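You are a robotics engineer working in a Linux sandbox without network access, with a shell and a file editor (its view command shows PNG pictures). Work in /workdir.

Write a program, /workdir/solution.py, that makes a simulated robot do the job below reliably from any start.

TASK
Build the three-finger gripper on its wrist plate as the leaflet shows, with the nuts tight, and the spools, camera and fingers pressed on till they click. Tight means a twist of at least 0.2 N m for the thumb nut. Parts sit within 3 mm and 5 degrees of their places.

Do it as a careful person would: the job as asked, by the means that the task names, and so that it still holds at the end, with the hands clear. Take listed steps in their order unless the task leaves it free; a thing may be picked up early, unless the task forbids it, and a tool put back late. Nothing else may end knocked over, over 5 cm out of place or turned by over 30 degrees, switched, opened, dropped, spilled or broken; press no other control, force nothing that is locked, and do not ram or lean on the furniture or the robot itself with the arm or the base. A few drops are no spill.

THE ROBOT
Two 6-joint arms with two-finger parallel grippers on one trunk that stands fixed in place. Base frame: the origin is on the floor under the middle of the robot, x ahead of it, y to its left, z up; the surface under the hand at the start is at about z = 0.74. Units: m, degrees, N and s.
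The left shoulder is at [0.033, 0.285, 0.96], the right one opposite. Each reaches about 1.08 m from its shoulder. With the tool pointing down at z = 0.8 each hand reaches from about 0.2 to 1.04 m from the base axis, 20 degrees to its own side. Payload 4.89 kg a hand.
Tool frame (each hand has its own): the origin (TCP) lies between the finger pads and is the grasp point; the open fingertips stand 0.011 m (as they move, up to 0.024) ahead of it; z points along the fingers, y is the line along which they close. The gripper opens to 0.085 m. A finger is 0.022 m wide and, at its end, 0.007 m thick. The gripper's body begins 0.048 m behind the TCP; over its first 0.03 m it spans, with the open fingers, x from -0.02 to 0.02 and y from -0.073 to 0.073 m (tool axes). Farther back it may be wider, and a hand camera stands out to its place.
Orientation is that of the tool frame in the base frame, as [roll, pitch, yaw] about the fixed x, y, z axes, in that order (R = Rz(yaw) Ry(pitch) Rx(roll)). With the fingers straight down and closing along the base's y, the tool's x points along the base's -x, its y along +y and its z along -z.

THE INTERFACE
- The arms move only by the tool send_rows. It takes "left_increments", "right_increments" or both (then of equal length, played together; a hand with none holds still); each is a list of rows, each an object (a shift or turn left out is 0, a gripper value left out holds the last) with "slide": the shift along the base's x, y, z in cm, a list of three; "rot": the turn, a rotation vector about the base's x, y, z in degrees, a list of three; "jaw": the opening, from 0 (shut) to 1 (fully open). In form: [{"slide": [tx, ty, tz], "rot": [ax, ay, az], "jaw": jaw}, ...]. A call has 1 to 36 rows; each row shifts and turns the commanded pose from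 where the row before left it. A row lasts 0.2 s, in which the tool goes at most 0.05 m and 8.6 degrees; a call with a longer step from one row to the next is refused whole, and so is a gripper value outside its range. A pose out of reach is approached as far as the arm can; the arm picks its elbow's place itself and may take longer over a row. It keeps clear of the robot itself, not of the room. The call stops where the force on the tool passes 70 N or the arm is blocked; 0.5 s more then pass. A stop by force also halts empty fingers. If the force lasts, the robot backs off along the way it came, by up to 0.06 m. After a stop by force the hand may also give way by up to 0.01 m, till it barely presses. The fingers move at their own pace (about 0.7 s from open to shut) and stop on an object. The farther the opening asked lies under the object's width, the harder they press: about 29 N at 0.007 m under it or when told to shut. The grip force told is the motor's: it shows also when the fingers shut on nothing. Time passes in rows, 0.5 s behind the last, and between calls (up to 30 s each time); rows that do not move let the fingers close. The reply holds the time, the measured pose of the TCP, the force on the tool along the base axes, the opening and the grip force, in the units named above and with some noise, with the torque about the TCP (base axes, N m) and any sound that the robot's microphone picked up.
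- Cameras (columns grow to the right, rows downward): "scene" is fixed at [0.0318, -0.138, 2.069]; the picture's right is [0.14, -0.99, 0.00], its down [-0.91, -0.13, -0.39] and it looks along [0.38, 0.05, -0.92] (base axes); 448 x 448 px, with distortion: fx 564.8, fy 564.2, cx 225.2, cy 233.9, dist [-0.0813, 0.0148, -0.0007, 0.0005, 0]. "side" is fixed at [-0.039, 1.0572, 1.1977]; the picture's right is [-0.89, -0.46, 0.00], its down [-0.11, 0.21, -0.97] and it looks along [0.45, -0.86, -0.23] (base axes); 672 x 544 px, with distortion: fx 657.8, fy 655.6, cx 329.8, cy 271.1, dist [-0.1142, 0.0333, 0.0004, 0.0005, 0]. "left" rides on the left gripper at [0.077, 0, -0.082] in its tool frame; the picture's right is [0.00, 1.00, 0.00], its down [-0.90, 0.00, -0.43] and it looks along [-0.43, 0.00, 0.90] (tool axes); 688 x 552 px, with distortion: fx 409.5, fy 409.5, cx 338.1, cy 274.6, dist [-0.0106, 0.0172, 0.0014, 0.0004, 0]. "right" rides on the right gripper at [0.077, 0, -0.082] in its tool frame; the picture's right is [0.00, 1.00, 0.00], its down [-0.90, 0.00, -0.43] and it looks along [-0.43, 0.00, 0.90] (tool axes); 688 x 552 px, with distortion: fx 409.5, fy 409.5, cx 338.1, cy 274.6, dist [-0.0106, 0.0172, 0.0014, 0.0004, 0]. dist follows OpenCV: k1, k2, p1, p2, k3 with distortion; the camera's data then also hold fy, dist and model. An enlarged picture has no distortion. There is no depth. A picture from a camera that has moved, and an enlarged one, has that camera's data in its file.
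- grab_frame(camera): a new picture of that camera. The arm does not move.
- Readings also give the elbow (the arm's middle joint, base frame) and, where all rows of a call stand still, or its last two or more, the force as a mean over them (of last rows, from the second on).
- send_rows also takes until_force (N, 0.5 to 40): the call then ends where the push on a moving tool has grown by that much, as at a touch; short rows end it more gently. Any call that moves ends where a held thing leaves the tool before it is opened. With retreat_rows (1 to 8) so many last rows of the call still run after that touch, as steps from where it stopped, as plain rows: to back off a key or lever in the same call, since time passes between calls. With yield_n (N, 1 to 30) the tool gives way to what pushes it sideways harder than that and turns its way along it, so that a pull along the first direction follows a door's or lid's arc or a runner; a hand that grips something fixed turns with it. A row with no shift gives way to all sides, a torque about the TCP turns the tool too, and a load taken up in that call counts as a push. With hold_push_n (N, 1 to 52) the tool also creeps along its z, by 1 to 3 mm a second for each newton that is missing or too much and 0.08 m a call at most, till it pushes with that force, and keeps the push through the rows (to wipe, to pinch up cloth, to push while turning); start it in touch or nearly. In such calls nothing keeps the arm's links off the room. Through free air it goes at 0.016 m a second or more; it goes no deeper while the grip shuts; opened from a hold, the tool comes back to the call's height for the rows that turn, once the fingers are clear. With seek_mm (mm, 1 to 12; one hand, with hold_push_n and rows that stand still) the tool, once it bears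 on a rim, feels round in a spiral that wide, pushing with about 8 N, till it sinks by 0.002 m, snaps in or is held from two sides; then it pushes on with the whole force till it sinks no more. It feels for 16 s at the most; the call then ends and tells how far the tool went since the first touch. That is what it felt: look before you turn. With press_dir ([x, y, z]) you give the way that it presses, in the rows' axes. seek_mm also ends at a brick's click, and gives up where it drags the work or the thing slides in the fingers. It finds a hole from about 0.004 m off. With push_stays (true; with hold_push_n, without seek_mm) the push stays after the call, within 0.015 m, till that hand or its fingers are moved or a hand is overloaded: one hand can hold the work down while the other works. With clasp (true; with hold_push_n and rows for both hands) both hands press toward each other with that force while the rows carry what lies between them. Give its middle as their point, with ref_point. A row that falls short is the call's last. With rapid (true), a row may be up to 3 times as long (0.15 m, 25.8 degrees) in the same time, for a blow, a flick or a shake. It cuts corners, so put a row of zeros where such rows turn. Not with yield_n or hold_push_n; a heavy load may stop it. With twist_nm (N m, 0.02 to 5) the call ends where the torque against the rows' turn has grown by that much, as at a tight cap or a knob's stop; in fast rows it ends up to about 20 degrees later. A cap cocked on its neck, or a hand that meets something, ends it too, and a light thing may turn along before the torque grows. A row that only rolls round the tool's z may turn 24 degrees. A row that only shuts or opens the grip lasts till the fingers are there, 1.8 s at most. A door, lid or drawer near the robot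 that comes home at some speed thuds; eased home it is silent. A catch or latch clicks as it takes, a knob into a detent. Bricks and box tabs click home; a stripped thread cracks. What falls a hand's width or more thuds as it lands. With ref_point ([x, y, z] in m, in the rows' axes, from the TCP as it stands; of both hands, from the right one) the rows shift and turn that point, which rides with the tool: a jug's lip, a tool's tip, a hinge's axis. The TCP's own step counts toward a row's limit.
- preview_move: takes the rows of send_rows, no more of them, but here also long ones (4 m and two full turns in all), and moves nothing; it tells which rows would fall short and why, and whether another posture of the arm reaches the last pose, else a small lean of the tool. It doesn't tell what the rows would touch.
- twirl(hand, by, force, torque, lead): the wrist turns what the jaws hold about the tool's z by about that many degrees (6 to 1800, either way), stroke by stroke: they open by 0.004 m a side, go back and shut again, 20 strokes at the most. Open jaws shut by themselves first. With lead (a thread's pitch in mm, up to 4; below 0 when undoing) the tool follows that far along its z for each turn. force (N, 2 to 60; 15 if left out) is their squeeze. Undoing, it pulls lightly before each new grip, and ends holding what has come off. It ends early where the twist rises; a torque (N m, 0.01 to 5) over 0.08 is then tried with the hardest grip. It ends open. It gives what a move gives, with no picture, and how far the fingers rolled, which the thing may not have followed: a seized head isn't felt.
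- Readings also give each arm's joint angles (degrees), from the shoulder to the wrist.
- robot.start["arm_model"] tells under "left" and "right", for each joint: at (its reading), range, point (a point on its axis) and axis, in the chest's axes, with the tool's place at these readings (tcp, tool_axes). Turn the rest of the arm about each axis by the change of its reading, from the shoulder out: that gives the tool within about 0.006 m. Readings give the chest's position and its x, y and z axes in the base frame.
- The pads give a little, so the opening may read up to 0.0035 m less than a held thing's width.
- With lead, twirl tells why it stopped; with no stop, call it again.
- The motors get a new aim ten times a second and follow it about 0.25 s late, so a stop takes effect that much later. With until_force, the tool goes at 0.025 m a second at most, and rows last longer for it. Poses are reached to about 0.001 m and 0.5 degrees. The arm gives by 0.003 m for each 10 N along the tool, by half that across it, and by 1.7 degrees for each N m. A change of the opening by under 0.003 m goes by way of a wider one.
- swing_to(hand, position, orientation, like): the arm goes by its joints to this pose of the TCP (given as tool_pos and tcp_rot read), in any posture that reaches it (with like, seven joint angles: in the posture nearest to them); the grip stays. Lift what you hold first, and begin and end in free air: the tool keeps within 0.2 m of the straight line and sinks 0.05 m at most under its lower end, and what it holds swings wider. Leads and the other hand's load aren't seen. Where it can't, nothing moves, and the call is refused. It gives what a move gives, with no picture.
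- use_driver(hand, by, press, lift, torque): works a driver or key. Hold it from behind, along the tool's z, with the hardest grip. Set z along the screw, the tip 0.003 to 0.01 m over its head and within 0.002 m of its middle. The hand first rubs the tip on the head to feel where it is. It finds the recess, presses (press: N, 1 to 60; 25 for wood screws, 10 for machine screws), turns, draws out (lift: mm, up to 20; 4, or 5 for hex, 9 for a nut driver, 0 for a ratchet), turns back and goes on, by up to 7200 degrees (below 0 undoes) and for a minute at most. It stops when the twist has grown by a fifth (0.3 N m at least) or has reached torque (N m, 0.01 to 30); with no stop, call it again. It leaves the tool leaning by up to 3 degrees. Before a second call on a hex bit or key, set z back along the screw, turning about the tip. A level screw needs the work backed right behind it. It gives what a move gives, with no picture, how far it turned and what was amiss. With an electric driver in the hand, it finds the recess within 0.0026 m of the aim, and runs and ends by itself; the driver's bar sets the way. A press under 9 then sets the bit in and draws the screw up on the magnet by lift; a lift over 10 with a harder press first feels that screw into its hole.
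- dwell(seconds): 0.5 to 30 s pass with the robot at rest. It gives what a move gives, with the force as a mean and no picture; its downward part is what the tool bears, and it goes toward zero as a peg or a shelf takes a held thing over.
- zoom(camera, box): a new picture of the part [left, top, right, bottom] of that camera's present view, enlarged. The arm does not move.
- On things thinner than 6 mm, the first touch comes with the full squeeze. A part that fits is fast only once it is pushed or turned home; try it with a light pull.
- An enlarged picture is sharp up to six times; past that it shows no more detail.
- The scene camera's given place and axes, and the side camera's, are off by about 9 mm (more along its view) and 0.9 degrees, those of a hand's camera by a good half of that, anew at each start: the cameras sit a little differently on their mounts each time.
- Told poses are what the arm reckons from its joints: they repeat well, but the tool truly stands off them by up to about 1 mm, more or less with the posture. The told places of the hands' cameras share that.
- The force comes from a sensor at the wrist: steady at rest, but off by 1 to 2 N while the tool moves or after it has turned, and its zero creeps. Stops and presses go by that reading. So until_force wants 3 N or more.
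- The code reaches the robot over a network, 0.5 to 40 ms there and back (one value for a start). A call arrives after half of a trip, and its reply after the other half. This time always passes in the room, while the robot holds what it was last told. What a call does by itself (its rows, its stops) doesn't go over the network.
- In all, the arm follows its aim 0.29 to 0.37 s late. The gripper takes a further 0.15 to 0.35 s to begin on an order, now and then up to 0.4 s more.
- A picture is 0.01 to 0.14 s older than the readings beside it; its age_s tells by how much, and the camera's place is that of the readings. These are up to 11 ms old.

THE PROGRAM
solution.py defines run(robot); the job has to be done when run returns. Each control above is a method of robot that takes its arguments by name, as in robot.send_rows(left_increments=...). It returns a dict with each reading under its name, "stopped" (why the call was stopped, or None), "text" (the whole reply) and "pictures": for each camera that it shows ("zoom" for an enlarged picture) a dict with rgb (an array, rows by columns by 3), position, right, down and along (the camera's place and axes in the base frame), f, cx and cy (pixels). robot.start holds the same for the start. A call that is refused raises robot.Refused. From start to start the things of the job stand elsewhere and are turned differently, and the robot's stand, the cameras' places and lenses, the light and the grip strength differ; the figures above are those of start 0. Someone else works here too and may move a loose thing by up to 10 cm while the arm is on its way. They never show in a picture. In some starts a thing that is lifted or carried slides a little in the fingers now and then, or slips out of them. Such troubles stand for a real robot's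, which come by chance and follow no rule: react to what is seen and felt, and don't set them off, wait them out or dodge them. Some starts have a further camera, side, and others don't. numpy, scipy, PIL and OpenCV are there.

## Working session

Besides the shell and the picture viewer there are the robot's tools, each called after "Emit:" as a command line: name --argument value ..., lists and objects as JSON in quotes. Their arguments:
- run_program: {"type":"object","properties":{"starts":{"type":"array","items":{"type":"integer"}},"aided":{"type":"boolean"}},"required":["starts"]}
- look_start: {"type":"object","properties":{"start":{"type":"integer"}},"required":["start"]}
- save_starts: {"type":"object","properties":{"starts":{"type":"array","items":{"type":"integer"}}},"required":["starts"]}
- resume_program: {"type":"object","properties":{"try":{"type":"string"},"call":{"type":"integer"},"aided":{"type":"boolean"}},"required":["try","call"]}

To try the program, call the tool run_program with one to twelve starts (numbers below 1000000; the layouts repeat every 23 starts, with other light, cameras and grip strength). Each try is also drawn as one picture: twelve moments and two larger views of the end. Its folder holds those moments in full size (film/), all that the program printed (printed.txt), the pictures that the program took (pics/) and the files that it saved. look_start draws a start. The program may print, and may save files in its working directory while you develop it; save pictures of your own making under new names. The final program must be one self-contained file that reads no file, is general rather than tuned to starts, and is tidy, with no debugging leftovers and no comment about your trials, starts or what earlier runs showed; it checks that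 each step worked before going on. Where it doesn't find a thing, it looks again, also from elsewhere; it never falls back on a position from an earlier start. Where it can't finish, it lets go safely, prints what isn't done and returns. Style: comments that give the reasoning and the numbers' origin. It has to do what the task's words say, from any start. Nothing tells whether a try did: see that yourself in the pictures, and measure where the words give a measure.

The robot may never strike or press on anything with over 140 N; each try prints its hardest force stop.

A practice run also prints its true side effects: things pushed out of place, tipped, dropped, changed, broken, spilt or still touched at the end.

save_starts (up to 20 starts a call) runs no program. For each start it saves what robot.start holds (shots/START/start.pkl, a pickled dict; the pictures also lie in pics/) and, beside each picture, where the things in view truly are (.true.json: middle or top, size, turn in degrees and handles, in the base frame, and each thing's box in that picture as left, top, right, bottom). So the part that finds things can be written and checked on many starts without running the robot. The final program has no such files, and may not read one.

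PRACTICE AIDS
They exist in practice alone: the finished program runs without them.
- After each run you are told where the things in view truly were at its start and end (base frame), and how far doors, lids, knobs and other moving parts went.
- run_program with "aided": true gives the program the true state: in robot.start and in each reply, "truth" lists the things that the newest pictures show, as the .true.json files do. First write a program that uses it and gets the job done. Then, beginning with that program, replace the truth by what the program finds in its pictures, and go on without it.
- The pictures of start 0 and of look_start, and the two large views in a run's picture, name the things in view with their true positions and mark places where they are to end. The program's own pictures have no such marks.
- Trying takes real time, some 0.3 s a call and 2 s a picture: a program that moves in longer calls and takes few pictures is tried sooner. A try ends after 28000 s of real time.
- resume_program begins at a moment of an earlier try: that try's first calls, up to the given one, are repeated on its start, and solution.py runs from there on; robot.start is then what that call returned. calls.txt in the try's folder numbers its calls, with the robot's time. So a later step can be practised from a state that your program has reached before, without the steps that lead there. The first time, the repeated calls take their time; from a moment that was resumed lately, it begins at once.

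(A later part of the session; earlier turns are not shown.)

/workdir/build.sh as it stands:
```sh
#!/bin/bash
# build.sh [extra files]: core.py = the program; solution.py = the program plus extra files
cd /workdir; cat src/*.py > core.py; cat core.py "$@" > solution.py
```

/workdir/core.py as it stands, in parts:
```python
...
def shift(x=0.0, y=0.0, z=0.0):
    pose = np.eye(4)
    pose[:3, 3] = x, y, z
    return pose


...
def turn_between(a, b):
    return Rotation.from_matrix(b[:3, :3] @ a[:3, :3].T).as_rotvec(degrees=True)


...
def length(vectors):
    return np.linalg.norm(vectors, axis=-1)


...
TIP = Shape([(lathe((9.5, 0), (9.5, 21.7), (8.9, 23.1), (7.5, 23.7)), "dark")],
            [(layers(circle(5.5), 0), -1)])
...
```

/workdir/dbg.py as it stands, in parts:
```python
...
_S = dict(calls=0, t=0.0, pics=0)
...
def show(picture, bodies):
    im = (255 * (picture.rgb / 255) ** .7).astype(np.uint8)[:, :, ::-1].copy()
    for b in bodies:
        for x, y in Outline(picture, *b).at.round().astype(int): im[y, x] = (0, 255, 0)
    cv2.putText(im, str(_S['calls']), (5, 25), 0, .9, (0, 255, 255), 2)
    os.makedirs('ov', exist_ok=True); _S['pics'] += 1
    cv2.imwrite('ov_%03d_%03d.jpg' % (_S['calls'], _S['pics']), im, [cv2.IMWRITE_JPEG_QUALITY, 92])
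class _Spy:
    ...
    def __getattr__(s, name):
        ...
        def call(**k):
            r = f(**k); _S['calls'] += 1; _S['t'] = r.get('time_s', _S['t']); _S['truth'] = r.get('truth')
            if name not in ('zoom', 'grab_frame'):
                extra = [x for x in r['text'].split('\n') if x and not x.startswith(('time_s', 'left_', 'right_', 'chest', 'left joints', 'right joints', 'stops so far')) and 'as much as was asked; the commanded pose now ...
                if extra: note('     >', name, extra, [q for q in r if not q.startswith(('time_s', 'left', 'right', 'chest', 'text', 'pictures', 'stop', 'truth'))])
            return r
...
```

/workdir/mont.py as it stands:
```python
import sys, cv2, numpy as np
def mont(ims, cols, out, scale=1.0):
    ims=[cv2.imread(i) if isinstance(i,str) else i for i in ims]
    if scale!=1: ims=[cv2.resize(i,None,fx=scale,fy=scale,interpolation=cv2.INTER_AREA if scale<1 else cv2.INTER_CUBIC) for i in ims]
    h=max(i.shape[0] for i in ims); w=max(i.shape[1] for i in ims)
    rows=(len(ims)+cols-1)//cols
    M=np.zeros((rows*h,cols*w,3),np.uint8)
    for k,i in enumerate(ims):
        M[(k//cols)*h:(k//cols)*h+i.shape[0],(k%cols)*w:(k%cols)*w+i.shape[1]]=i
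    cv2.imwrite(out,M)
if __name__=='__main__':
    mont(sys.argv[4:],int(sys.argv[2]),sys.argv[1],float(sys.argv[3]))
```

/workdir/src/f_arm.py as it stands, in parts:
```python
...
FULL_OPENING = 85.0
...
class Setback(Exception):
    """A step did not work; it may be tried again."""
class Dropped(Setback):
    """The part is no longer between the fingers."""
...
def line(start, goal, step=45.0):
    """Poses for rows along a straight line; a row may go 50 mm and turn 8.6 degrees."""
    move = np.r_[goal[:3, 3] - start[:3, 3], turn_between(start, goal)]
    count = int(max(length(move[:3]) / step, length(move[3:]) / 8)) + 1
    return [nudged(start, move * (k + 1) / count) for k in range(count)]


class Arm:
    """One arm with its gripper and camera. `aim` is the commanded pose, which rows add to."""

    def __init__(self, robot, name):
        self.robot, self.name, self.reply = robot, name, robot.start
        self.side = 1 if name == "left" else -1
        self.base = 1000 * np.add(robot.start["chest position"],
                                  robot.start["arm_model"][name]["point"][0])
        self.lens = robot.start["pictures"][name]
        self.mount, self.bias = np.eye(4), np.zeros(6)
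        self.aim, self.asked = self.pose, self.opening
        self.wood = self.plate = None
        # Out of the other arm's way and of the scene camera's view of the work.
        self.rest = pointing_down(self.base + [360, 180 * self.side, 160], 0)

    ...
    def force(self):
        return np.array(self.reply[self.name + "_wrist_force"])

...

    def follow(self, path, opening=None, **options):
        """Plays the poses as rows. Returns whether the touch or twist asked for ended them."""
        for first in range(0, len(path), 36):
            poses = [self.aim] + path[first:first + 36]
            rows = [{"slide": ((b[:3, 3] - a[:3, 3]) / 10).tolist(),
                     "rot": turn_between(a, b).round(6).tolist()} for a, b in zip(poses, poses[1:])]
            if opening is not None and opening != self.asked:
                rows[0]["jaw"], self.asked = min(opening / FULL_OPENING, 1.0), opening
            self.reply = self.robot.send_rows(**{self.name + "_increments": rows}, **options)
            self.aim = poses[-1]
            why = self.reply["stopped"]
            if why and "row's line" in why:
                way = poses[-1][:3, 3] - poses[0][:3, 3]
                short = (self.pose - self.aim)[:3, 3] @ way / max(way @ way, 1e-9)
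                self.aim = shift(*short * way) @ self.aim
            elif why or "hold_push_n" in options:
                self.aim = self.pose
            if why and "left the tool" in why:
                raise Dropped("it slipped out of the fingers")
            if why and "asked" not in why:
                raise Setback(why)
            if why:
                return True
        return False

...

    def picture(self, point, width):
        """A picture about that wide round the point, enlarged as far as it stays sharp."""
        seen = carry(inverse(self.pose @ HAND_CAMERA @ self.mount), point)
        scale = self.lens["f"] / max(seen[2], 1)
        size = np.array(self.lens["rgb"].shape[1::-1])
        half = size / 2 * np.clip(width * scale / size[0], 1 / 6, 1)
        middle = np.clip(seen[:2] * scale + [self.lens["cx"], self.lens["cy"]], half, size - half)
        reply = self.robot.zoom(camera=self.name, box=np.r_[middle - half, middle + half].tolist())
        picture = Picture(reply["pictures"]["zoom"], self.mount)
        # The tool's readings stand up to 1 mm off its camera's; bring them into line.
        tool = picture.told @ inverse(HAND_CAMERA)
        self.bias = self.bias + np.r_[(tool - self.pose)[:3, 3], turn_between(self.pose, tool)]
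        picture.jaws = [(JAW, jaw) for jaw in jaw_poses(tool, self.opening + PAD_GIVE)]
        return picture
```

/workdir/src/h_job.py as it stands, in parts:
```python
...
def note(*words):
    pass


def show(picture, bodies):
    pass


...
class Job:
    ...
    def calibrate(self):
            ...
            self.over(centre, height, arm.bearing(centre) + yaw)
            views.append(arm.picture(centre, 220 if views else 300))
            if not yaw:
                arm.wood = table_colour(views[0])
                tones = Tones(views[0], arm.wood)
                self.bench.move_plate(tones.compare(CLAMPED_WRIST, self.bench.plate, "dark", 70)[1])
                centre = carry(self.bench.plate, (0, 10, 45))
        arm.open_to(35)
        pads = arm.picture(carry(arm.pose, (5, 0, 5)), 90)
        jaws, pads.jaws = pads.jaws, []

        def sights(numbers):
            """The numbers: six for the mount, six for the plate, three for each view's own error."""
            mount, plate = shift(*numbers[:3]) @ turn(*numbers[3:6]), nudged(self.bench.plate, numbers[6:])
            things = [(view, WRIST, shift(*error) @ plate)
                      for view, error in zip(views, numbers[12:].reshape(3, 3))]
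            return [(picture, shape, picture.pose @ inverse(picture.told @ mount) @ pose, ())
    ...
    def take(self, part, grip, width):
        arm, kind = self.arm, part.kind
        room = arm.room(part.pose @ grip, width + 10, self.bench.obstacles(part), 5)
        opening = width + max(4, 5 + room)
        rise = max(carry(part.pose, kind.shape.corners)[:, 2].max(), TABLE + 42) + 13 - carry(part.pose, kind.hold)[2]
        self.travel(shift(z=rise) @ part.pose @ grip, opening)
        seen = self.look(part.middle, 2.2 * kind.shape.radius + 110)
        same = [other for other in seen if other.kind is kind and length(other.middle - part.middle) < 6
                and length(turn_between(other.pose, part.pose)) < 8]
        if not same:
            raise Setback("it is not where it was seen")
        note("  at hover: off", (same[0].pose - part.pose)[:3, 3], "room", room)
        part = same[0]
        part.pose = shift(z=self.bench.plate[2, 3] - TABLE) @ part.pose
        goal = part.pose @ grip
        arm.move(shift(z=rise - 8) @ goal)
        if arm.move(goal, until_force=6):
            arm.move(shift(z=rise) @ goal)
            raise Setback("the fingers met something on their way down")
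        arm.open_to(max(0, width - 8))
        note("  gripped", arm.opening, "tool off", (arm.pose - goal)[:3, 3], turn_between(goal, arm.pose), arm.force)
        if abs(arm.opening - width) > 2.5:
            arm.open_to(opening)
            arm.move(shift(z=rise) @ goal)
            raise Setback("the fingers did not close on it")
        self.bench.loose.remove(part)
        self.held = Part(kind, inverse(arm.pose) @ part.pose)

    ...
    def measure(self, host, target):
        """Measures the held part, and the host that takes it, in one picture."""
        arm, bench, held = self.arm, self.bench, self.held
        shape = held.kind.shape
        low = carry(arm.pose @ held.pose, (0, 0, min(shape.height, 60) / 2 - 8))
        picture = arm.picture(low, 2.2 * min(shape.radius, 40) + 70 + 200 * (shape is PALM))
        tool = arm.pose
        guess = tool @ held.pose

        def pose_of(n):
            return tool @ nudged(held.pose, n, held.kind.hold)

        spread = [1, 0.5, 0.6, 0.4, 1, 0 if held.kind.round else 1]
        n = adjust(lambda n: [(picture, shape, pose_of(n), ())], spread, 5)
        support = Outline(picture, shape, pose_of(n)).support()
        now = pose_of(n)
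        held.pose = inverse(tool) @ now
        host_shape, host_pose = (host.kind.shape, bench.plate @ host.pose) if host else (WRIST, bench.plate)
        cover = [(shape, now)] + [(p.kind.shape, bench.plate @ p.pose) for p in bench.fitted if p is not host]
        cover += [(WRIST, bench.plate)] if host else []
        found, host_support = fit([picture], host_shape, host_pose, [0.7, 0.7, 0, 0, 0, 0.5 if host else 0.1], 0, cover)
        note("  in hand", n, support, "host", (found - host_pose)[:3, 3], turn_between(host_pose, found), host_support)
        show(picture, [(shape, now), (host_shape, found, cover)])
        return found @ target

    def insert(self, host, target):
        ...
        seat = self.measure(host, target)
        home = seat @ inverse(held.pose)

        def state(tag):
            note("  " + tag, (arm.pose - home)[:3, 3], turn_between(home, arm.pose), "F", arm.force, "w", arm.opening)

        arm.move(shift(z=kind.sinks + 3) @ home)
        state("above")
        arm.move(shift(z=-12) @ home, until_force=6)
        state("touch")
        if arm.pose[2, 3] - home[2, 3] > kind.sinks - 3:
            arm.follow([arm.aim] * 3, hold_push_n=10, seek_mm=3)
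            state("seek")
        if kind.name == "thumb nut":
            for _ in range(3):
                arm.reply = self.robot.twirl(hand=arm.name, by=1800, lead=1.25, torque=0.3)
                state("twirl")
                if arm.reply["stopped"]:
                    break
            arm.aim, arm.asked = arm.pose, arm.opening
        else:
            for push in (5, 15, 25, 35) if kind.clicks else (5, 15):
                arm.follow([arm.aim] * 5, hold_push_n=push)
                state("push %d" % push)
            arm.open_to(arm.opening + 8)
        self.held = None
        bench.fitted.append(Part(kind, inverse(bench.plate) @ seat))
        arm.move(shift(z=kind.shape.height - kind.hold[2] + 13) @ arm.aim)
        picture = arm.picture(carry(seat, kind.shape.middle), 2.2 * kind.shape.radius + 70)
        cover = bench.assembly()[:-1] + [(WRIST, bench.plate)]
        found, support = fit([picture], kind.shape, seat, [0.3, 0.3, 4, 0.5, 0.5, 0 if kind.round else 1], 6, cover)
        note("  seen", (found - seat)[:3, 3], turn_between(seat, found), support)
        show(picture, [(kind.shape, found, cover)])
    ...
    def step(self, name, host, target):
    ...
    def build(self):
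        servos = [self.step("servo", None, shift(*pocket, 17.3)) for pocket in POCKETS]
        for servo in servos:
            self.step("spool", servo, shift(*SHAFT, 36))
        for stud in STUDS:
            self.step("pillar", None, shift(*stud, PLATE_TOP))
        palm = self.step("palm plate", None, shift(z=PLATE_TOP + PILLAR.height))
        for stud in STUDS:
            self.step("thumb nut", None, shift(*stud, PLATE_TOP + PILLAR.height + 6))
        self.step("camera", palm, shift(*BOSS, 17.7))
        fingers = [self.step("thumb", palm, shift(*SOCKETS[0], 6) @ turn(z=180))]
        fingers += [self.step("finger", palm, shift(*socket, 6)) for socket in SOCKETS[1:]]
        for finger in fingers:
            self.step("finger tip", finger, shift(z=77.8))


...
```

Emit:
run_program --starts '[0,9]'

```text
start 0: the program ran to its end; ended at 259 s after 140 calls; force stops 0; side effects: hand spool is still touched; picture: runs/007_start0/film.png
truly, at the start (base frame, m): servo motor middle [0.441, -0.062, 0.762], turned -147.0 degrees; spacer pillar middle [0.62, 0.176, 0.761], turned -129.0 degrees; servo motor middle [0.606, 0.289, 0.762], turned 31.0 degrees; spacer pillar middle [0.486, 0.049, 0.761], turned 0.0 degrees; servo motor middle [0.626, 0.123, 0.762], turned 121.0 degrees; spacer pillar middle [0.745, 0.101, 0.761], turned 113.0 degrees; palm plate middle [0.672, -0.27, 0.753], turned 168.0 degrees; finger tip middle [0.532, -0.004, 0.752], turned -115.0 degrees; finger tip middle [0.473, 0.091, 0.752], turned -160.0 degrees; finger tip middle [0.793, 0.015, 0.752], turned 161.0 degrees; tendon spool middle [0.65, 0.22, 0.746], turned 162.0 degrees; tendon spool middle [0.775, 0.218, 0.746], turned 18.0 degrees; tendon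 spool middle [0.716, -0.065, 0.746], turned -38.0 degrees; thumb nut middle [0.554, -0.235, 0.751], turned -89.0 degrees; thumb nut middle [0.683, -0.159, 0.751], turned 47.0 degrees; thumb nut middle [0.55, -0.135, 0.751], turned -48.0 degrees
truly, at the end (base frame, m): servo motor middle [0.607, -0.019, 0.78], turned -90.0 degrees; spacer pillar middle [0.62, 0.176, 0.761], turned -129.0 degrees; servo motor middle [0.607, -0.05, 0.78], turned -90.0 degrees; spacer pillar middle [0.486, 0.049, 0.761], turned 0.0 degrees; servo motor middle [0.607, -0.081, 0.781], turned -90.0 degrees; spacer pillar middle [0.745, 0.101, 0.761], turned 113.0 degrees; palm plate middle [0.672, -0.27, 0.753], turned 168.0 degrees; finger tip middle [0.532, -0.004, 0.752], turned -115.0 degrees; finger tip middle [0.473, 0.091, 0.752], turned -160.0 degrees; finger tip middle [0.793, 0.015, 0.752], turned 161.0 degrees; tendon spool middle [0.616, -0.019, 0.8], turned 176.0 degrees; tendon spool middle [0.616, -0.081, 0.8], turned -39.0 degrees; tendon spool middle [0.616, -0.05, 0.8], turned -7.0 degrees; thumb nut middle [0.554, -0.235, 0.751], turned -89.0 degrees; thumb nut middle [0.683, -0.159, 0.751], turned 47.0 degrees; thumb nut middle [0.55, -0.135, 0.751], turned -48.0 degrees
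build
    self.step("spool", servo, shift(*SHAFT, 36))
    ~~~~~~~~~^^^^^^^^^^^^^^^^^^^^^^^^^^^^^^^^^^^
  File "solution.py", line 1185, in step
    return self.insert(host, target @ spin)
           ~~~~~~~~~~~^^^^^^^^^^^^^^^^^^^^^
  File "solution.py", line 1145, in insert
    arm.follow([arm.aim] * 3, hold_push_n=10, seek_mm=3)
    ~~~~~~~~~~^^^^^^^^^^^^^^^^^^^^^^^^^^^^^^^^^^^^^^^^^^
  File "solution.py", line 755, in follow
    raise Setback(why)
<run_path>.Setback: stopped in row 3 (left hand): it sank and bears again, or is held from two sides; the commanded pose is now the measured one

start 9: the program ran to its end; ended at 242 s after 137 calls; force stops 0; side effects: hand spool is still touched; picture: runs/007_start9/film.png
truly, at the start (base frame, m): servo motor middle [0.38, -0.228, 0.762], turned 135.0 degrees; spacer pillar middle [0.389, -0.107, 0.761], turned -160.0 degrees; servo motor middle [0.513, 0.073, 0.762], turned 162.0 degrees; spacer pillar middle [0.637, 0.101, 0.761], turned 27.0 degrees; servo motor middle [0.546, 0.145, 0.762], turned -19.0 degrees; spacer pillar middle [0.344, 0.001, 0.761], turned 79.0 degrees; palm plate middle [0.665, -0.144, 0.753], turned 85.0 degrees; finger tip middle [0.402, -0.032, 0.752], turned 114.0 degrees; finger tip middle [0.721, -0.008, 0.752], turned 12.0 degrees; finger tip middle [0.843, 0.129, 0.752], turned -118.0 degrees; tendon spool middle [0.44, 0.193, 0.746], turned -135.0 degrees; tendon spool middle [0.623, 0.15, 0.746], turned -146.0 degrees; tendon spool middle [0.489, 0.24, 0.746], turned 179.0 degrees; thumb nut middle [0.502, -0.223, 0.751], turned -102.0 degrees; thumb nut middle [0.715, -0.337, 0.751], turned -120.0 degrees; thumb nut middle [0.505, -0.47, 0.751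], turned -40.0 degrees
truly, at the end (base frame, m): servo motor middle [0.557, -0.131, 0.781], turned -90.0 degrees; spacer pillar middle [0.389, -0.107, 0.761], turned -160.0 degrees; servo motor middle [0.557, -0.069, 0.78], turned -90.0 degrees; spacer pillar middle [0.637, 0.101, 0.761], turned 27.0 degrees; servo motor middle [0.557, -0.1, 0.78], turned -90.0 degrees; spacer pillar middle [0.344, 0.001, 0.761], turned 79.0 degrees; palm plate middle [0.665, -0.144, 0.753], turned 85.0 degrees; finger tip middle [0.402, -0.032, 0.752], turned 114.0 degrees; finger tip middle [0.721, -0.008, 0.752], turned 12.0 degrees; finger tip middle [0.843, 0.129, 0.752], turned -118.0 degrees; tendon spool middle [0.566, -0.069, 0.8], turned -120.0 degrees; tendon spool middle [0.566, -0.132, 0.8], turned -146.0 degrees; tendon spool middle [0.566, -0.1, 0.8], turned 179.0 degrees; thumb nut middle [0.502, -0.223, 0.751], turned -102.0 degrees; thumb nut middle [0.715, -0.337, 0.751], turned -120.0 degrees; thumb nut middle [0.505, -0.47, 0.751], turned -40.0 degrees
uild
    self.step("spool", servo, shift(*SHAFT, 36))
    ~~~~~~~~~^^^^^^^^^^^^^^^^^^^^^^^^^^^^^^^^^^^
  File "solution.py", line 1185, in step
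    return self.insert(host, target @ spin)
           ~~~~~~~~~~~^^^^^^^^^^^^^^^^^^^^^
  File "solution.py", line 1145, in insert
    arm.follow([arm.aim] * 3, hold_push_n=10, seek_mm=3)
    ~~~~~~~~~~^^^^^^^^^^^^^^^^^^^^^^^^^^^^^^^^^^^^^^^^^^
  File "solution.py", line 755, in follow
    raise Setback(why)
<run_path>.Setback: stopped in row 3 (right hand): it sank and bears again, or is held from two sides; the commanded pose is now the measured one
```

```bash
cd /workdir; cut -c1-250 runs/007_start0/log.txt | head -120
```

```text
[11 23] calibrated left [-0.68 -1.99 -6.65  0.02 -0.02  0.12 -5.03  0.63 -0.4  -0.01  0.01 -0.03] 0.82
[24 49] calibrated right [-0.13 -3.31 -7.08 -0.12 -0.36  0.15 -3.07 -5.01  1.43 -0.03 -0.03 -0.07] 0.79
[32 64] found 20
[32 64] servo right [605.88 288.97 740.  ] merit 5.35 width 20 yaw 120.72 -0.10
[34 80]   at hover: off [0.36 0.03 0.  ] room 5
[37 85]   gripped 20.10 tool off [-0.5  -0.18 -1.26] [ 0.09  0.05 -0.36] [ 0.  -0.1  0.1]
[39 93]   in hand [ 0.38  0.51  2.32  0.11 -1.23  0.38] 0.91 host [-0.17  0.04  0.  ] [-0.    0.    0.01] 0.93
[40 94]   above [-0.62  0.11 11.85] [ 0.15 -0.24 -0.23] F [-0.1 -1.7 -0.7] w 20.10
[41 96]   touch [-0.02  0.21  0.75] [ 0.15 -0.24 -0.23] F [0.1 0.2 1. ] w 20.10
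[42 97]   push 5 [-0.02  0.21  0.75] [ 0.15 -0.34 -0.23] F [-0.8 -0.5  4.2] w 20.10
[43 99]   push 15 [0.08 0.41 0.65] [-0.05 -0.54 -0.23] F [-1.2 -1.3 12.7] w 20.10
[46 102]   seen [0.21 0.34 1.01] [-0.08 -0.31 -0.26] 0.85
[46 102] servo right [441.67 -62.77 740.  ] merit 5.54 width 40 yaw 32.96 89.90
[48 104]   at hover: off [-0.25  0.41  0.  ] room 5
[51 109]   gripped 40.10 tool off [-0.81  0.22 -6.76] [-0.25  0.53  0.16] [-0.1  0.1  0.2]
[53 114]   in hand [ 2.39  1.16  1.81 -0.28 -0.48  0.11] 0.59 host [-0.15  0.07  0.  ] [-0.   -0.    0.01] 0.97
[54 115]   above [-0.69 -1.23  7.91] [-0.72  0.08 -0.25] F [-0.3 -3.   0.4] w 40.10
[55 116]   touch [-0.29 -1.23  3.71] [-0.72  0.18 -0.25] F [-0.8 -3.6  0.3] w 40.10
[56 118]   push 5 [-0.29 -1.23  3.71] [-0.72  0.18 -0.25] F [-1.3 -4.6  4.3] w 40.10
[57 120]   push 15 [-0.29 -1.33  3.61] [-0.62  0.18 -0.25] F [-4.4 -6.7 15.6] w 40.10
[60 122]   seen [ 0.27 -0.09 -0.07] [-0.64  0.06  0.38] 0.92
[60 122] servo right [628.11 122.06 740.  ] merit 4.99 width 40 yaw -59.03 89.90
[62 128]   at hover: off [-0.89 -0.81  0.  ] room 5
[65 133]   gripped 40.10 tool off [-0.3   0.76 -6.76] [-0.35  0.22  0.53] [0.  0.2 0.1]
[67 139]   in hand [ 0.48  0.06  0.11  0.01 -1.07 -0.22] 0.92 host [ 0.19 -0.27  0.  ] [ 0.  0. -0.] 0.84
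[68 140]   above [0.05 0.71 6.69] [ 0.03 -0.31  0.54] F [0.1 0.4 0.2] w 40.10
[69 141]   touch [-0.05  0.51  0.69] [ 0.13 -0.2   0.54] F [ 0.4 -0.5  0.4] w 40.10
[70 143]   push 5 [-0.05  0.51  0.59] [ 0.23 -0.2   0.54] F [-0.7 -0.8  4.2] w 40.10
[71 145]   push 15 [0.05 0.41 0.49] [ 0.33 -0.3   0.54] F [-3.2 -2.1 13.6] w 40.10
[74 147]   seen [-0.04  0.53  0.81] [ 0.11 -0.1   0.42] 0.92
[74 147] spool right [717.01 -66.6  740.  ] merit 3.50 width 24 yaw 15.00 44.91
[76 152]   at hover: off [-0.68  0.32  0.  ] room 5
[79 157]   SETBACK the fingers met something on their way down
[81 160] spool right [716.5  -66.55 741.02] merit 3.50 width 24 yaw 15.00 44.91
[83 164]   at hover: off [-0.52 -0.06  0.  ] room 5
[86 169]   gripped 16.00 tool off [ 0.46  0.63 -0.41] [-0.09  0.34  0.04] [-0.2 -0.4 -0.1]
[88 172]   SETBACK the fingers did not close on it
[90 174] spool right [ 762.6  -117.04  740.  ] merit 3.50 width 24 yaw 15.00 44.91
[92 179]   at hover: off [0.13 0.24 0.  ] room 5
[95 184]   gripped 24.10 tool off [ 0.14  0.17 -1.23] [0.1  0.14 0.  ] [-0.2  0.2 -0.3]
[97 187]   in hand [-0.92  0.18  1.78 -0.13  1.54  0.  ] 0.79 host [0.26 0.45 0.  ] [ 0.  -0.  -0.2] 0.94
[98 188]   above [-0.47 -0.11 11.78] [-0.29  0.03  0.1 ] F [-0.2  0.5 -0.2] w 24.10
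[99 190]      > send_rows ['heard: snap'] ['heard']
[99 190]   touch [ 0.13  0.39 -0.12] [-0.22  0.1   0.1 ] F [0.  0.2 0.7] w 24.10
[100 191]   push 5 [ 0.03  0.49 -0.22] [-0.22 -0.04  0.1 ] F [1.4 0.2 4.3] w 24.10
[101 193]   push 15 [ 0.43  0.79 -0.42] [-0.22 -0.04  0.1 ] F [-3.6 -2.3 15.9] w 24.10
[102 194]   push 25 [ 0.53  0.69 -2.22] [-0.15 -0.11  0.1 ] F [-2.8 -2.6 23.8] w 24.10
[103 196]   push 35 [ 0.63  0.69 -2.42] [-0.01  0.03  0.2 ] F [-6.5 -4.9 36.1] w 24.10
[106 199]   seen [-0.12  0.13 -0.19] [ 0.35 -0.25 -0.  ] 0.86
[106 199] spool right [651.22 219.07 740.  ] merit 3.42 width 24 yaw 45.00 59.91
[108 203]   at hover: off [-0.65 -0.05  0.  ] room 5
[111 207]   SETBACK the fingers met something on their way down
[113 210] spool right [650.55 218.94 741.02] merit 3.42 width 24 yaw 45.00 59.91
[115 214]   at hover: off [-0.43 -0.13  0.  ] room 5
[118 220]   gripped 24.10 tool off [-0.89 -0.09 -0.08] [-0.33  0.18 -0.57] [-0.1  0.   0.1]
[120 223]   in hand [-0.96  0.45  2.09 -0.07 -0.33  0.  ] 0.85 host [0.31 0.36 0.  ] [-0.    0.    0.17] 0.89
[121 224]   above [-0.22 -0.37 11.74] [-0.33  0.11 -0.31] F [0.2 0.2 0.2] w 24.10
[122 225]      > send_rows ['heard: snap'] ['heard']
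[122 225]   touch [-0.12 -0.07 -0.26] [-0.33  0.11 -0.31] F [0.1 0.  1.1] w 24.10
[123 227]   push 5 [-0.02  0.03 -0.26] [-0.24  0.06 -0.31] F [-0.8 -0.6  4.6] w 24.10
[124 228]   push 15 [-0.22  0.03 -0.36] [-0.26 -0.16 -0.31] F [-0.7 -1.9 15.7] w 24.10
[125 230]   push 25 [ 0.18  0.23 -4.06] [ 0.02 -0.09 -0.21] F [-2.5 -0.3 21.3] w 24.10
[126 232]   push 35 [ 0.28  0.13 -4.26] [ 0.17  0.17 -0.22] F [-5.6 -2.5 36.5] w 24.10
[129 234]   seen [-0.5   0.44 -0.47] [ 0.24 -0.21 -0.  ] 0.84
[129 234] spool left [776.45 216.85 740.  ] merit 3.47 width 24 yaw -0.00 -60.10
[132 246]   at hover: off [-2.18  0.76  0.  ] room 5
[135 251]   gripped 24.10 tool off [ 0.37 -0.55  0.09] [-0.02 -0.13  0.14] [-0.7 -0.2  0. ]
[137 255]   in hand [-0.88 -0.45  1.61  0.03  1.85  0.  ] 0.75 host [-0.15  0.04  0.  ] [-0.    0.    0.31] 0.75
[138 256]   above [-0.15 -0.44 12.24] [-0.4   0.07  0.11] F [-0.2 -1.3 -1.3] w 24.10
[139 257]   touch [-0.05 -0.34  7.94] [-0.4   0.07  0.11] F [-0.1  0.9  1.1] w 24.10
[140 259]      > send_rows ['the left tool went since the first touch: [0.0001, 0.0001, -0.0008]', 'heard: snap', 'stopped in row 3 (left hand): it sank and bears again, or is held from two sides; the commanded pose is now the measured one'] ['the le
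[140 259] Traceback (most recent call last):
  File "solution.py", line 1236, in run
    try: _run(_Spy(robot))
         ~~~~^^^^^^^^^^^^^
  File "solution.py", line 1206, in run
    job.build()
    ~~~~~~~~~^^
  File "solution.py", line 1190, in build
    self.step("spool", servo, shift(*SHAFT, 36))
    ~~~~~~~~~^^^^^^^^^^^^^^^^^^^^^^^^^^^^^^^^^^^
  File "solution.py", line 1185, in step
    return self.insert(host, target @ spin)
           ~~~~~~~~~~~^^^^^^^^^^^^^^^^^^^^^
  File "solution.py", line 1145, in insert
    arm.follow([arm.aim] * 3, hold_push_n=10, seek_mm=3)
    ~~~~~~~~~~^^^^^^^^^^^^^^^^^^^^^^^^^^^^^^^^^^^^^^^^^^
  File "solution.py", line 755, in follow
    raise Setback(why)
<run_path>.Setback: stopped in row 3 (left hand): it sank and bears again, or is held from two sides; the commanded pose is now the measured one
```

```bash
cd /workdir && cut -c1-200 runs/007_start9/log.txt | grep -v "push 5\|push 35\|hover" | head -62; ls runs/007_start0 | head -50 | tr '\n' ' '
```

```text
[11 23] calibrated left [-3.14  1.59  3.44  0.43 -0.1   0.34 -1.98 -1.62  0.27  0.01  0.    0.04] 0.84
[24 49] calibrated right [ 1.86 -2.   -2.04  0.42  0.43 -0.19 -5.77  1.75  0.08  0.01  0.01 -0.03] 0.81
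[32 62] found 20
[32 62] servo right [545.81 145.   740.  ] merit 5.89 width 20 yaw 70.95 0.02
[37 76]   gripped 20.00 tool off [-0.6   0.18 -0.63] [-0.06 -0.16  0.07] [-0.7  0.2  0.2]
[39 80]   in hand [-0.05  0.56  0.08  0.16 -0.73  0.03] 0.91 host [-0.1   0.01  0.  ] [0.   0.   0.01] 0.94
[40 81]   above [ 0.01 -0.38 12.05] [-0.12 -0.02 -0.02] F [ 1.3  1.3 -1.2] w 20.00
[41 82]   touch [ 0.21 -0.18  0.65] [-0.12 -0.02 -0.02] F [-0.1  0.1  0.7] w 20.00
[43 86]   push 15 [0.21 0.02 0.45] [-0.12 -0.42 -0.02] F [-3.4 -1.1 14.5] w 20.00
[46 88]   seen [0.02 0.16 0.67] [-0.01  0.17 -0.01] 0.81
[46 88] servo right [512.91  72.8  740.  ] merit 5.48 width 40 yaw -17.70 90.02
[51 96]   gripped 40.00 tool off [ 0.14  0.38 -5.36] [0.37 0.37 0.14] [ 0.2  0.1 -0.2]
[53 102]   in hand [-0.43  0.43  0.25  0.01 -0.81 -0.32] 0.97 host [-0.03 -0.17  0.  ] [0.   0.   0.03] 0.97
[54 102]   above [-0.31  1.09  7.68] [-0.43 -0.11  0.04] F [-1.6 -2.   0.9] w 40.00
[55 104]   touch [-0.21  0.89  0.38] [-0.43 -0.11  0.04] F [0.1 0.4 0.8] w 40.00
[57 107]   push 15 [0.19 1.09 0.28] [-0.23 -0.11  0.04] F [-3.3 -1.1 14.2] w 40.00
[60 109]   seen [-0.39 -0.06  0.3 ] [-0.6   0.06  0.06] 0.94
[60 109] servo right [ 378.78 -227.77  740.  ] merit -1.01 width 40 yaw -45.44 90.02
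[65 120]   gripped 40.00 tool off [-0.6  -1.2  -6.73] [ 0.4 -0.2  0.1] [ 0.1 -0.7  0.5]
[67 126]   in hand [-0.07 -1.1  -0.05 -0.05 -1.05 -0.07] 0.92 host [-0.12 -0.12  0.  ] [-0.   -0.   -0.09] 0.85
[68 127]   above [-0.26 -0.43  6.7 ] [0.09 0.21 0.12] F [-1.4 -0.7  2.4] w 40.00
[69 128]   touch [-0.16 -0.23  1.  ] [0.19 0.11 0.12] F [0.  0.8 1.2] w 40.00
[71 132]   push 15 [ 0.04 -0.23  0.8 ] [ 0.09 -0.09  0.13] F [-2.9  0.9 14.3] w 40.00
[74 135]   seen [0.24 0.   0.64] [0.23 0.01 0.07] 0.94
[74 135] spool right [488.8  239.96 740.  ] merit 3.48 width 24 yaw 45.00 45.03
[79 144]   SETBACK the fingers met something on their way down
[81 147] spool right [488.55 239.79 740.35] merit 3.48 width 24 yaw 45.00 45.03
[86 157]   gripped 24.00 tool off [-0.55  0.49  0.29] [-0.09  0.18  0.04] [-0.1 -0.5 -0.1]
[88 161]   in hand [-1.26  0.71  1.48 -0.07  1.36  0.  ] 0.79 host [0.24 0.24 0.  ] [ 0.    0.   -0.04] 0.95
[89 162]   above [-0.48  0.13 12.44] [-0.13  0.29  0.01] F [ 0.2 -0.2 -0.5] w 24.00
[90 163]      > send_rows ['heard: snap'] ['heard']
[90 163]   touch [-0.18  0.43 -0.46] [-0.13  0.29  0.01] F [0.  0.1 0.7] w 24.00
[92 167]   push 15 [ 0.02  0.93 -0.66] [-0.06 -0.06  0.01] F [-2.1 -1.9 15.9] w 24.00
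[93 168]   push 25 [ 0.32  0.93 -0.76] [ 0.15 -0.13  0.01] F [-4.  -0.8 25.2] w 24.00
[97 173]   seen [ 0.33 -0.17 -0.01] [ 0.31 -0.23 -0.  ] 0.88
[97 173] spool right [439.21 192.95 740.  ] merit 3.40 width 24 yaw 45.00 60.04
[102 182]   SETBACK the fingers met something on their way down
[104 184] spool right [439.03 192.82 740.35] merit 3.40 width 24 yaw 45.00 60.04
[109 194]   gripped 24.00 tool off [-0.79 -0.68 -0.68] [ 0.04  0.72 -0.21] [ 0.2  0.5 -0.4]
[111 198]   in hand [-0.77  0.27  1.9   0.06  1.72  0.  ] 0.77 host [0.18 0.56 0.  ] [0.   0.   0.16] 0.84
[112 199]   above [-0.82 -0.63 11.85] [-0.31  0.59  0.05] F [ 0.1 -0.2  0.3] w 24.00
[113 201]      > send_rows ['heard: snap'] ['heard']
[113 201]   touch [ 0.18 -0.43 -0.25] [-0.23  0.54  0.05] F [0.7 0.5 0.6] w 24.00
[115 204]   push 15 [ 0.08 -0.03 -0.45] [-0.24  0.32  0.05] F [-0.1 -1.8 14.5] w 24.00
[116 206]   push 25 [ 0.28  0.07 -0.55] [0.02 0.17 0.05] F [ 0.7  0.1 19.2] w 24.00
[120 210]   seen [ 0.4  -0.11 -0.49] [ 0.39 -0.2  -0.  ] 0.85
[120 210] spool right [622.51 150.13 740.  ] merit 3.35 width 24 yaw 60.00 59.92
[125 218]   SETBACK the fingers met something on their way down
[127 221] spool right [622.47 150.36 740.35] merit 3.35 width 24 yaw 60.00 59.92
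[132 231]   gripped 24.00 tool off [-1.74 -0.68  0.51] [-0.48  0.44 -0.36] [-0.2 -0.1  0.3]
[134 235]   in hand [-1.05  1.14  1.45 -0.15  1.44  0.  ] 0.80 host [ 0.05 -0.26  0.  ] [0.   0.   0.26] 0.95
[135 236]   above [-2.24 -1.21 12.01] [-0.4   0.52 -0.19] F [-0.3 -0.1 -0.2] w 24.00
[136 237]   touch [-1.84 -1.01  8.51] [-0.4   0.52 -0.19] F [-0.4  0.3  1.8] w 24.00
[137 242]      > send_rows ['the right tool went since the first touch: [0.0017, 0.0006, -0.0084]', 'heard: snap', 'stopped in row 3 (right hand): it sank and bears again, or is held from two sides; t
[137 242] Traceback (most recent call last):
  File "solution.py", line 1236, in run
    try: _run(_Spy(robot))
         ~~~~^^^^^^^^^^^^^
  File "solution.py", line 1206, in run
    job.build()
    ~~~~~~~~~^^
  File "solution.py", line 1190, in build
calls.txt film film.png log.txt ov ov_032_001.jpg ov_032_002.jpg ov_032_003.jpg ov_032_004.jpg ov_032_005.jpg ov_032_006.jpg ov_034_007.jpg ov_039_008.jpg ov_046_009.jpg ov_048_010.jpg ov_053_011.jpg ov_060_012.jpg ov_062_013.jpg ov_067_014.jpg ov_074_015.jpg ov_076_016.jpg ov_081_017.jpg ov_083_018.jpg ov_090_019.jpg ov_092_020.jpg ov_097_021.jpg ov_106_022.jpg ov_108_023.jpg ov_113_024.jpg ov_115_025.jpg ov_120_026.jpg ov_129_027.jpg ov_132_028.jpg ov_137_029.jpg pics printed.txt solution.py 
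```

```bash
cd /workdir/runs/007_start0 && python3 ../../mont.py ../../tmp/a.png 2 1 ov_039* ov_097* ov_095* ov_106*
```

```text
[ WARN:0@0.018] global loadsave.cpp:275 findDecoder imread_('ov_095*'): can't open/read file: check file path/integrity
Traceback (most recent call last):
  File "/workdir/runs/007_start0/../../mont.py", line 12, in <module>
    mont(sys.argv[4:],int(sys.argv[2]),sys.argv[1],float(sys.argv[3]))
    ~~~~^^^^^^^^^^^^^^^^^^^^^^^^^^^^^^^^^^^^^^^^^^^^^^^^^^^^^^^^^^^^^^
  File "/workdir/runs/007_start0/../../mont.py", line 5, in mont
    h=max(i.shape[0] for i in ims); w=max(i.shape[1] for i in ims)
  File "/workdir/runs/007_start0/../../mont.py", line 5, in <genexpr>
    h=max(i.shape[0] for i in ims); w=max(i.shape[1] for i in ims)
          ^^^^^^^
AttributeError: 'NoneType' object has no attribute 'shape'
```

View /workdir/tmp/a.png

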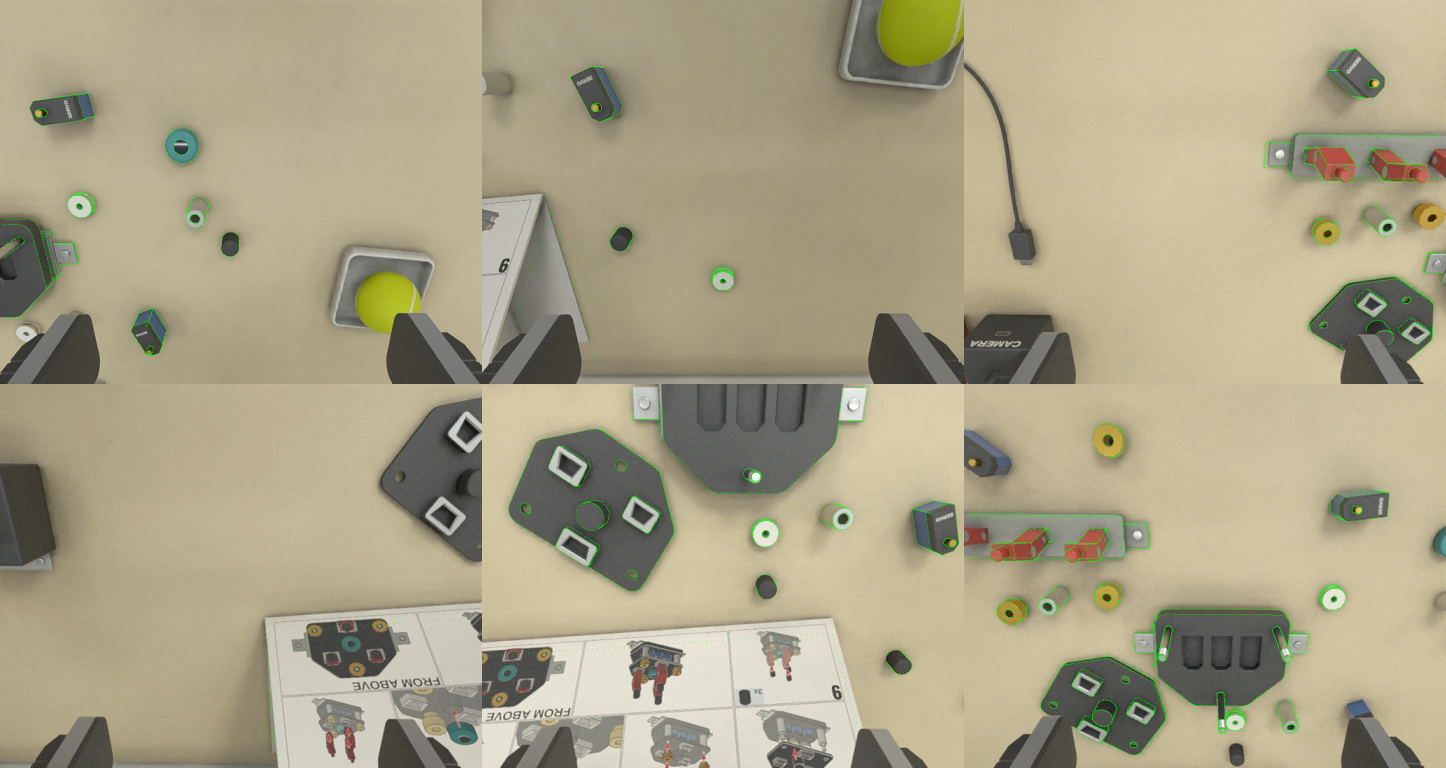

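```bash
cd /workdir/runs/007_start0 && python3 ../../mont.py ../../tmp/a.png 2 1 ov_039* ov_097*
```

```text
(no output)
```

View /workdir/tmp/a.png

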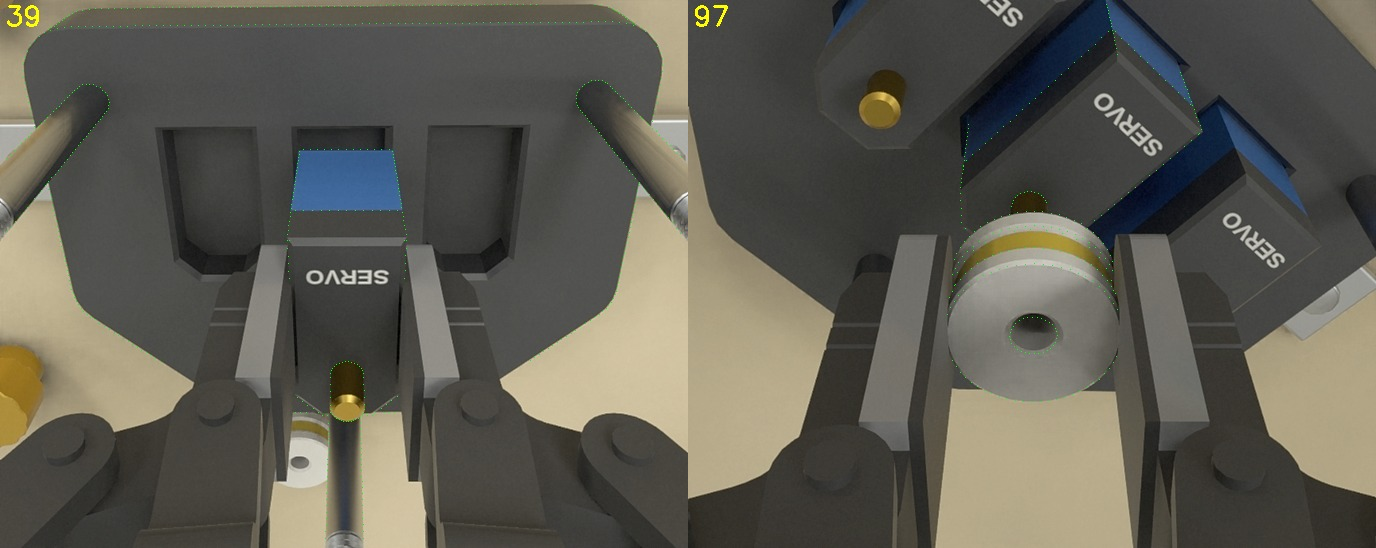

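```bash
cd /workdir && python3 - <<'EOF'
s=open('src/f_arm.py').read()
a=s.index("    def follow(");b=s.index("    def picture(")
s=s[:a]+'''    def told(self, reply):
        """Takes in a reply. Returns whether the call ended early, in a way that was asked for."""
        self.reply, why = reply, reply["stopped"] or ""
        self.heard += str(reply.get("heard", ""))
        if "left the tool" in why:
            raise Dropped("it slipped out of the fingers")
        if "passed its limit" in why or "blocked" in why:
            raise Setback(why)
        return bool(why)

    def follow(self, path, opening=None, **options):
        """Plays the poses as rows. Returns whether the touch asked for ended them."""
        for first in range(0, len(path), 36):
            poses = [self.pose] + path[first:first + 36]
            rows = [{"slide": ((b[:3, 3] - a[:3, 3]) / 10).tolist(),
                     "rot": turn_between(a, b).round(6).tolist()} for a, b in zip(poses, poses[1:])]
            if opening is not None and opening != self.asked:
                rows[0]["jaw"], self.asked = min(opening / FULL_OPENING, 1.0), opening
            if self.told(self.robot.send_rows(**{self.name + "_increments": rows}, **options)):
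                return True
        return False

    def move(self, goal, step=45.0, **options):
        return self.follow(line(self.pose, goal, step), **options)

    def lift(self, height):
        self.move(shift(z=height) @ self.pose)

    def lower(self, stages, force=6.0):
        """Goes straight down till it meets that force. Each stage is a way and its step per row:
        the arm stops 0.3 s late, which adds about 5 N for each mm of step."""
        depths = np.cumsum([way / np.ceil(way / step) for way, step in stages if way > 0
                            for _ in np.arange(np.ceil(way / step))])
        return self.follow([shift(z=-depth) @ self.pose for depth in depths], until_force=force)

    def open_to(self, opening):
        self.follow([self.pose], opening)

'''+s[b:]
s=s.replace("self.aim, self.asked = self.pose, self.opening","self.asked, self.heard = self.opening, \"\"").replace(" `aim` is the commanded pose, which rows add to.","")
open('src/f_arm.py','w').write(s)
s=open('src/h_job.py').read()
s=s.replace("            arm.aim, arm.asked = arm.pose, arm.opening\n","            arm.asked = arm.opening\n").replace("arm.aim","arm.pose")
s=s.replace("if arm.move(goal, until_force=6):","if arm.move(goal, 5, until_force=6):")
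s=s.replace('''        arm.move(shift(z=-12) @ home, until_force=6)
''','''        for _ in range(3):
            miss = (seat - arm.pose @ held.pose)[:2, 3]
            if length(miss) < 0.4:
                break
            arm.move(shift(*miss) @ arm.pose)
            note("  nudged", miss, (seat - arm.pose @ held.pose)[:2, 3])
        arm.lower([(8, 1), (kind.sinks - 8, 5), (10, 1)], 4)
''')
s=s.replace("arm.reply = self.robot.twirl(hand=arm.name, by=1800, lead=1.25, torque=0.3)","arm.told(self.robot.twirl(hand=arm.name, by=1800, lead=1.25, torque=0.3))")
s=s.replace('''            for push in (5, 15, 25, 35) if kind.clicks else (5, 15):
                arm.follow([arm.pose] * 5, hold_push_n=push)
                state("push %d" % push)
''','''            arm.heard = ""
            for push in (6, 10, 14, 18, 22, 26, 32) if kind.clicks or kind.shape is TIP else (10,):
                arm.follow([arm.pose] * 5, hold_push_n=push)
                state("push %d" % push)
                if arm.heard:
                    break
            arm.lift(0.3 * arm.force[2])
            state("eased")
            arm.lower([(8, 1)], 4)
            state("touch")
''')
s=s.replace("shift(*pocket, 17.3)","shift(*pocket, 17.9)")
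s=s.replace("        show(picture, [(shape, now), (host_shape, found, cover)])","        show(picture, [(shape, now), (host_shape, found, cover)], guess=guess)").replace("def show(picture, bodies):","def show(picture, bodies, **more):")
open('src/h_job.py','w').write(s)
s=open('dbg.py').read()
s=s.replace("def show(picture, bodies):","_names = {id(v): k for k, v in list(globals().items()) if isinstance(v, Shape)}\n_meta = open('meta.pkl', 'wb')\ndef _b(b): return (_names.get(id(b[0])), b[1]) + tuple([_b(c) for c in x] for x in b[2:])\ndef show(picture, bodies, **more):\n    pickle.dump(dict(call=_S['calls'], zoom=_S['zooms'], pose=picture.pose, jaws=[j for _, j in picture.jaws], bodies=[_b(b) for b in bodies], **more), _meta); _meta.flush()")
s=s.replace("pics=0)","pics=0, zooms=0)").replace("os.makedirs('ov', exist_ok=True); ","").replace("_S['calls'] += 1;","_S['calls'] += 1; _S['zooms'] += name == 'zoom';")
s=s.replace(", [q for q in r if not q.startswith(('time_s', 'left', 'right', 'chest', 'text', 'pictures', 'stop', 'truth'))])",")")
open('dbg.py','w').write(s)
EOF
./build.sh dbg.py; ls runs/007_start0/pics | head -12; df -h . | tail -1
```

```text
000_left.json
000_left.png
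000_right.json
000_right.png
000_scene.json
000_scene.png
000_side.json
000_side.png
004_zoom.json
004_zoom.png
007_zoom.json
007_zoom.png
/dev/vda        252G  1.8G   80G   3% /
```

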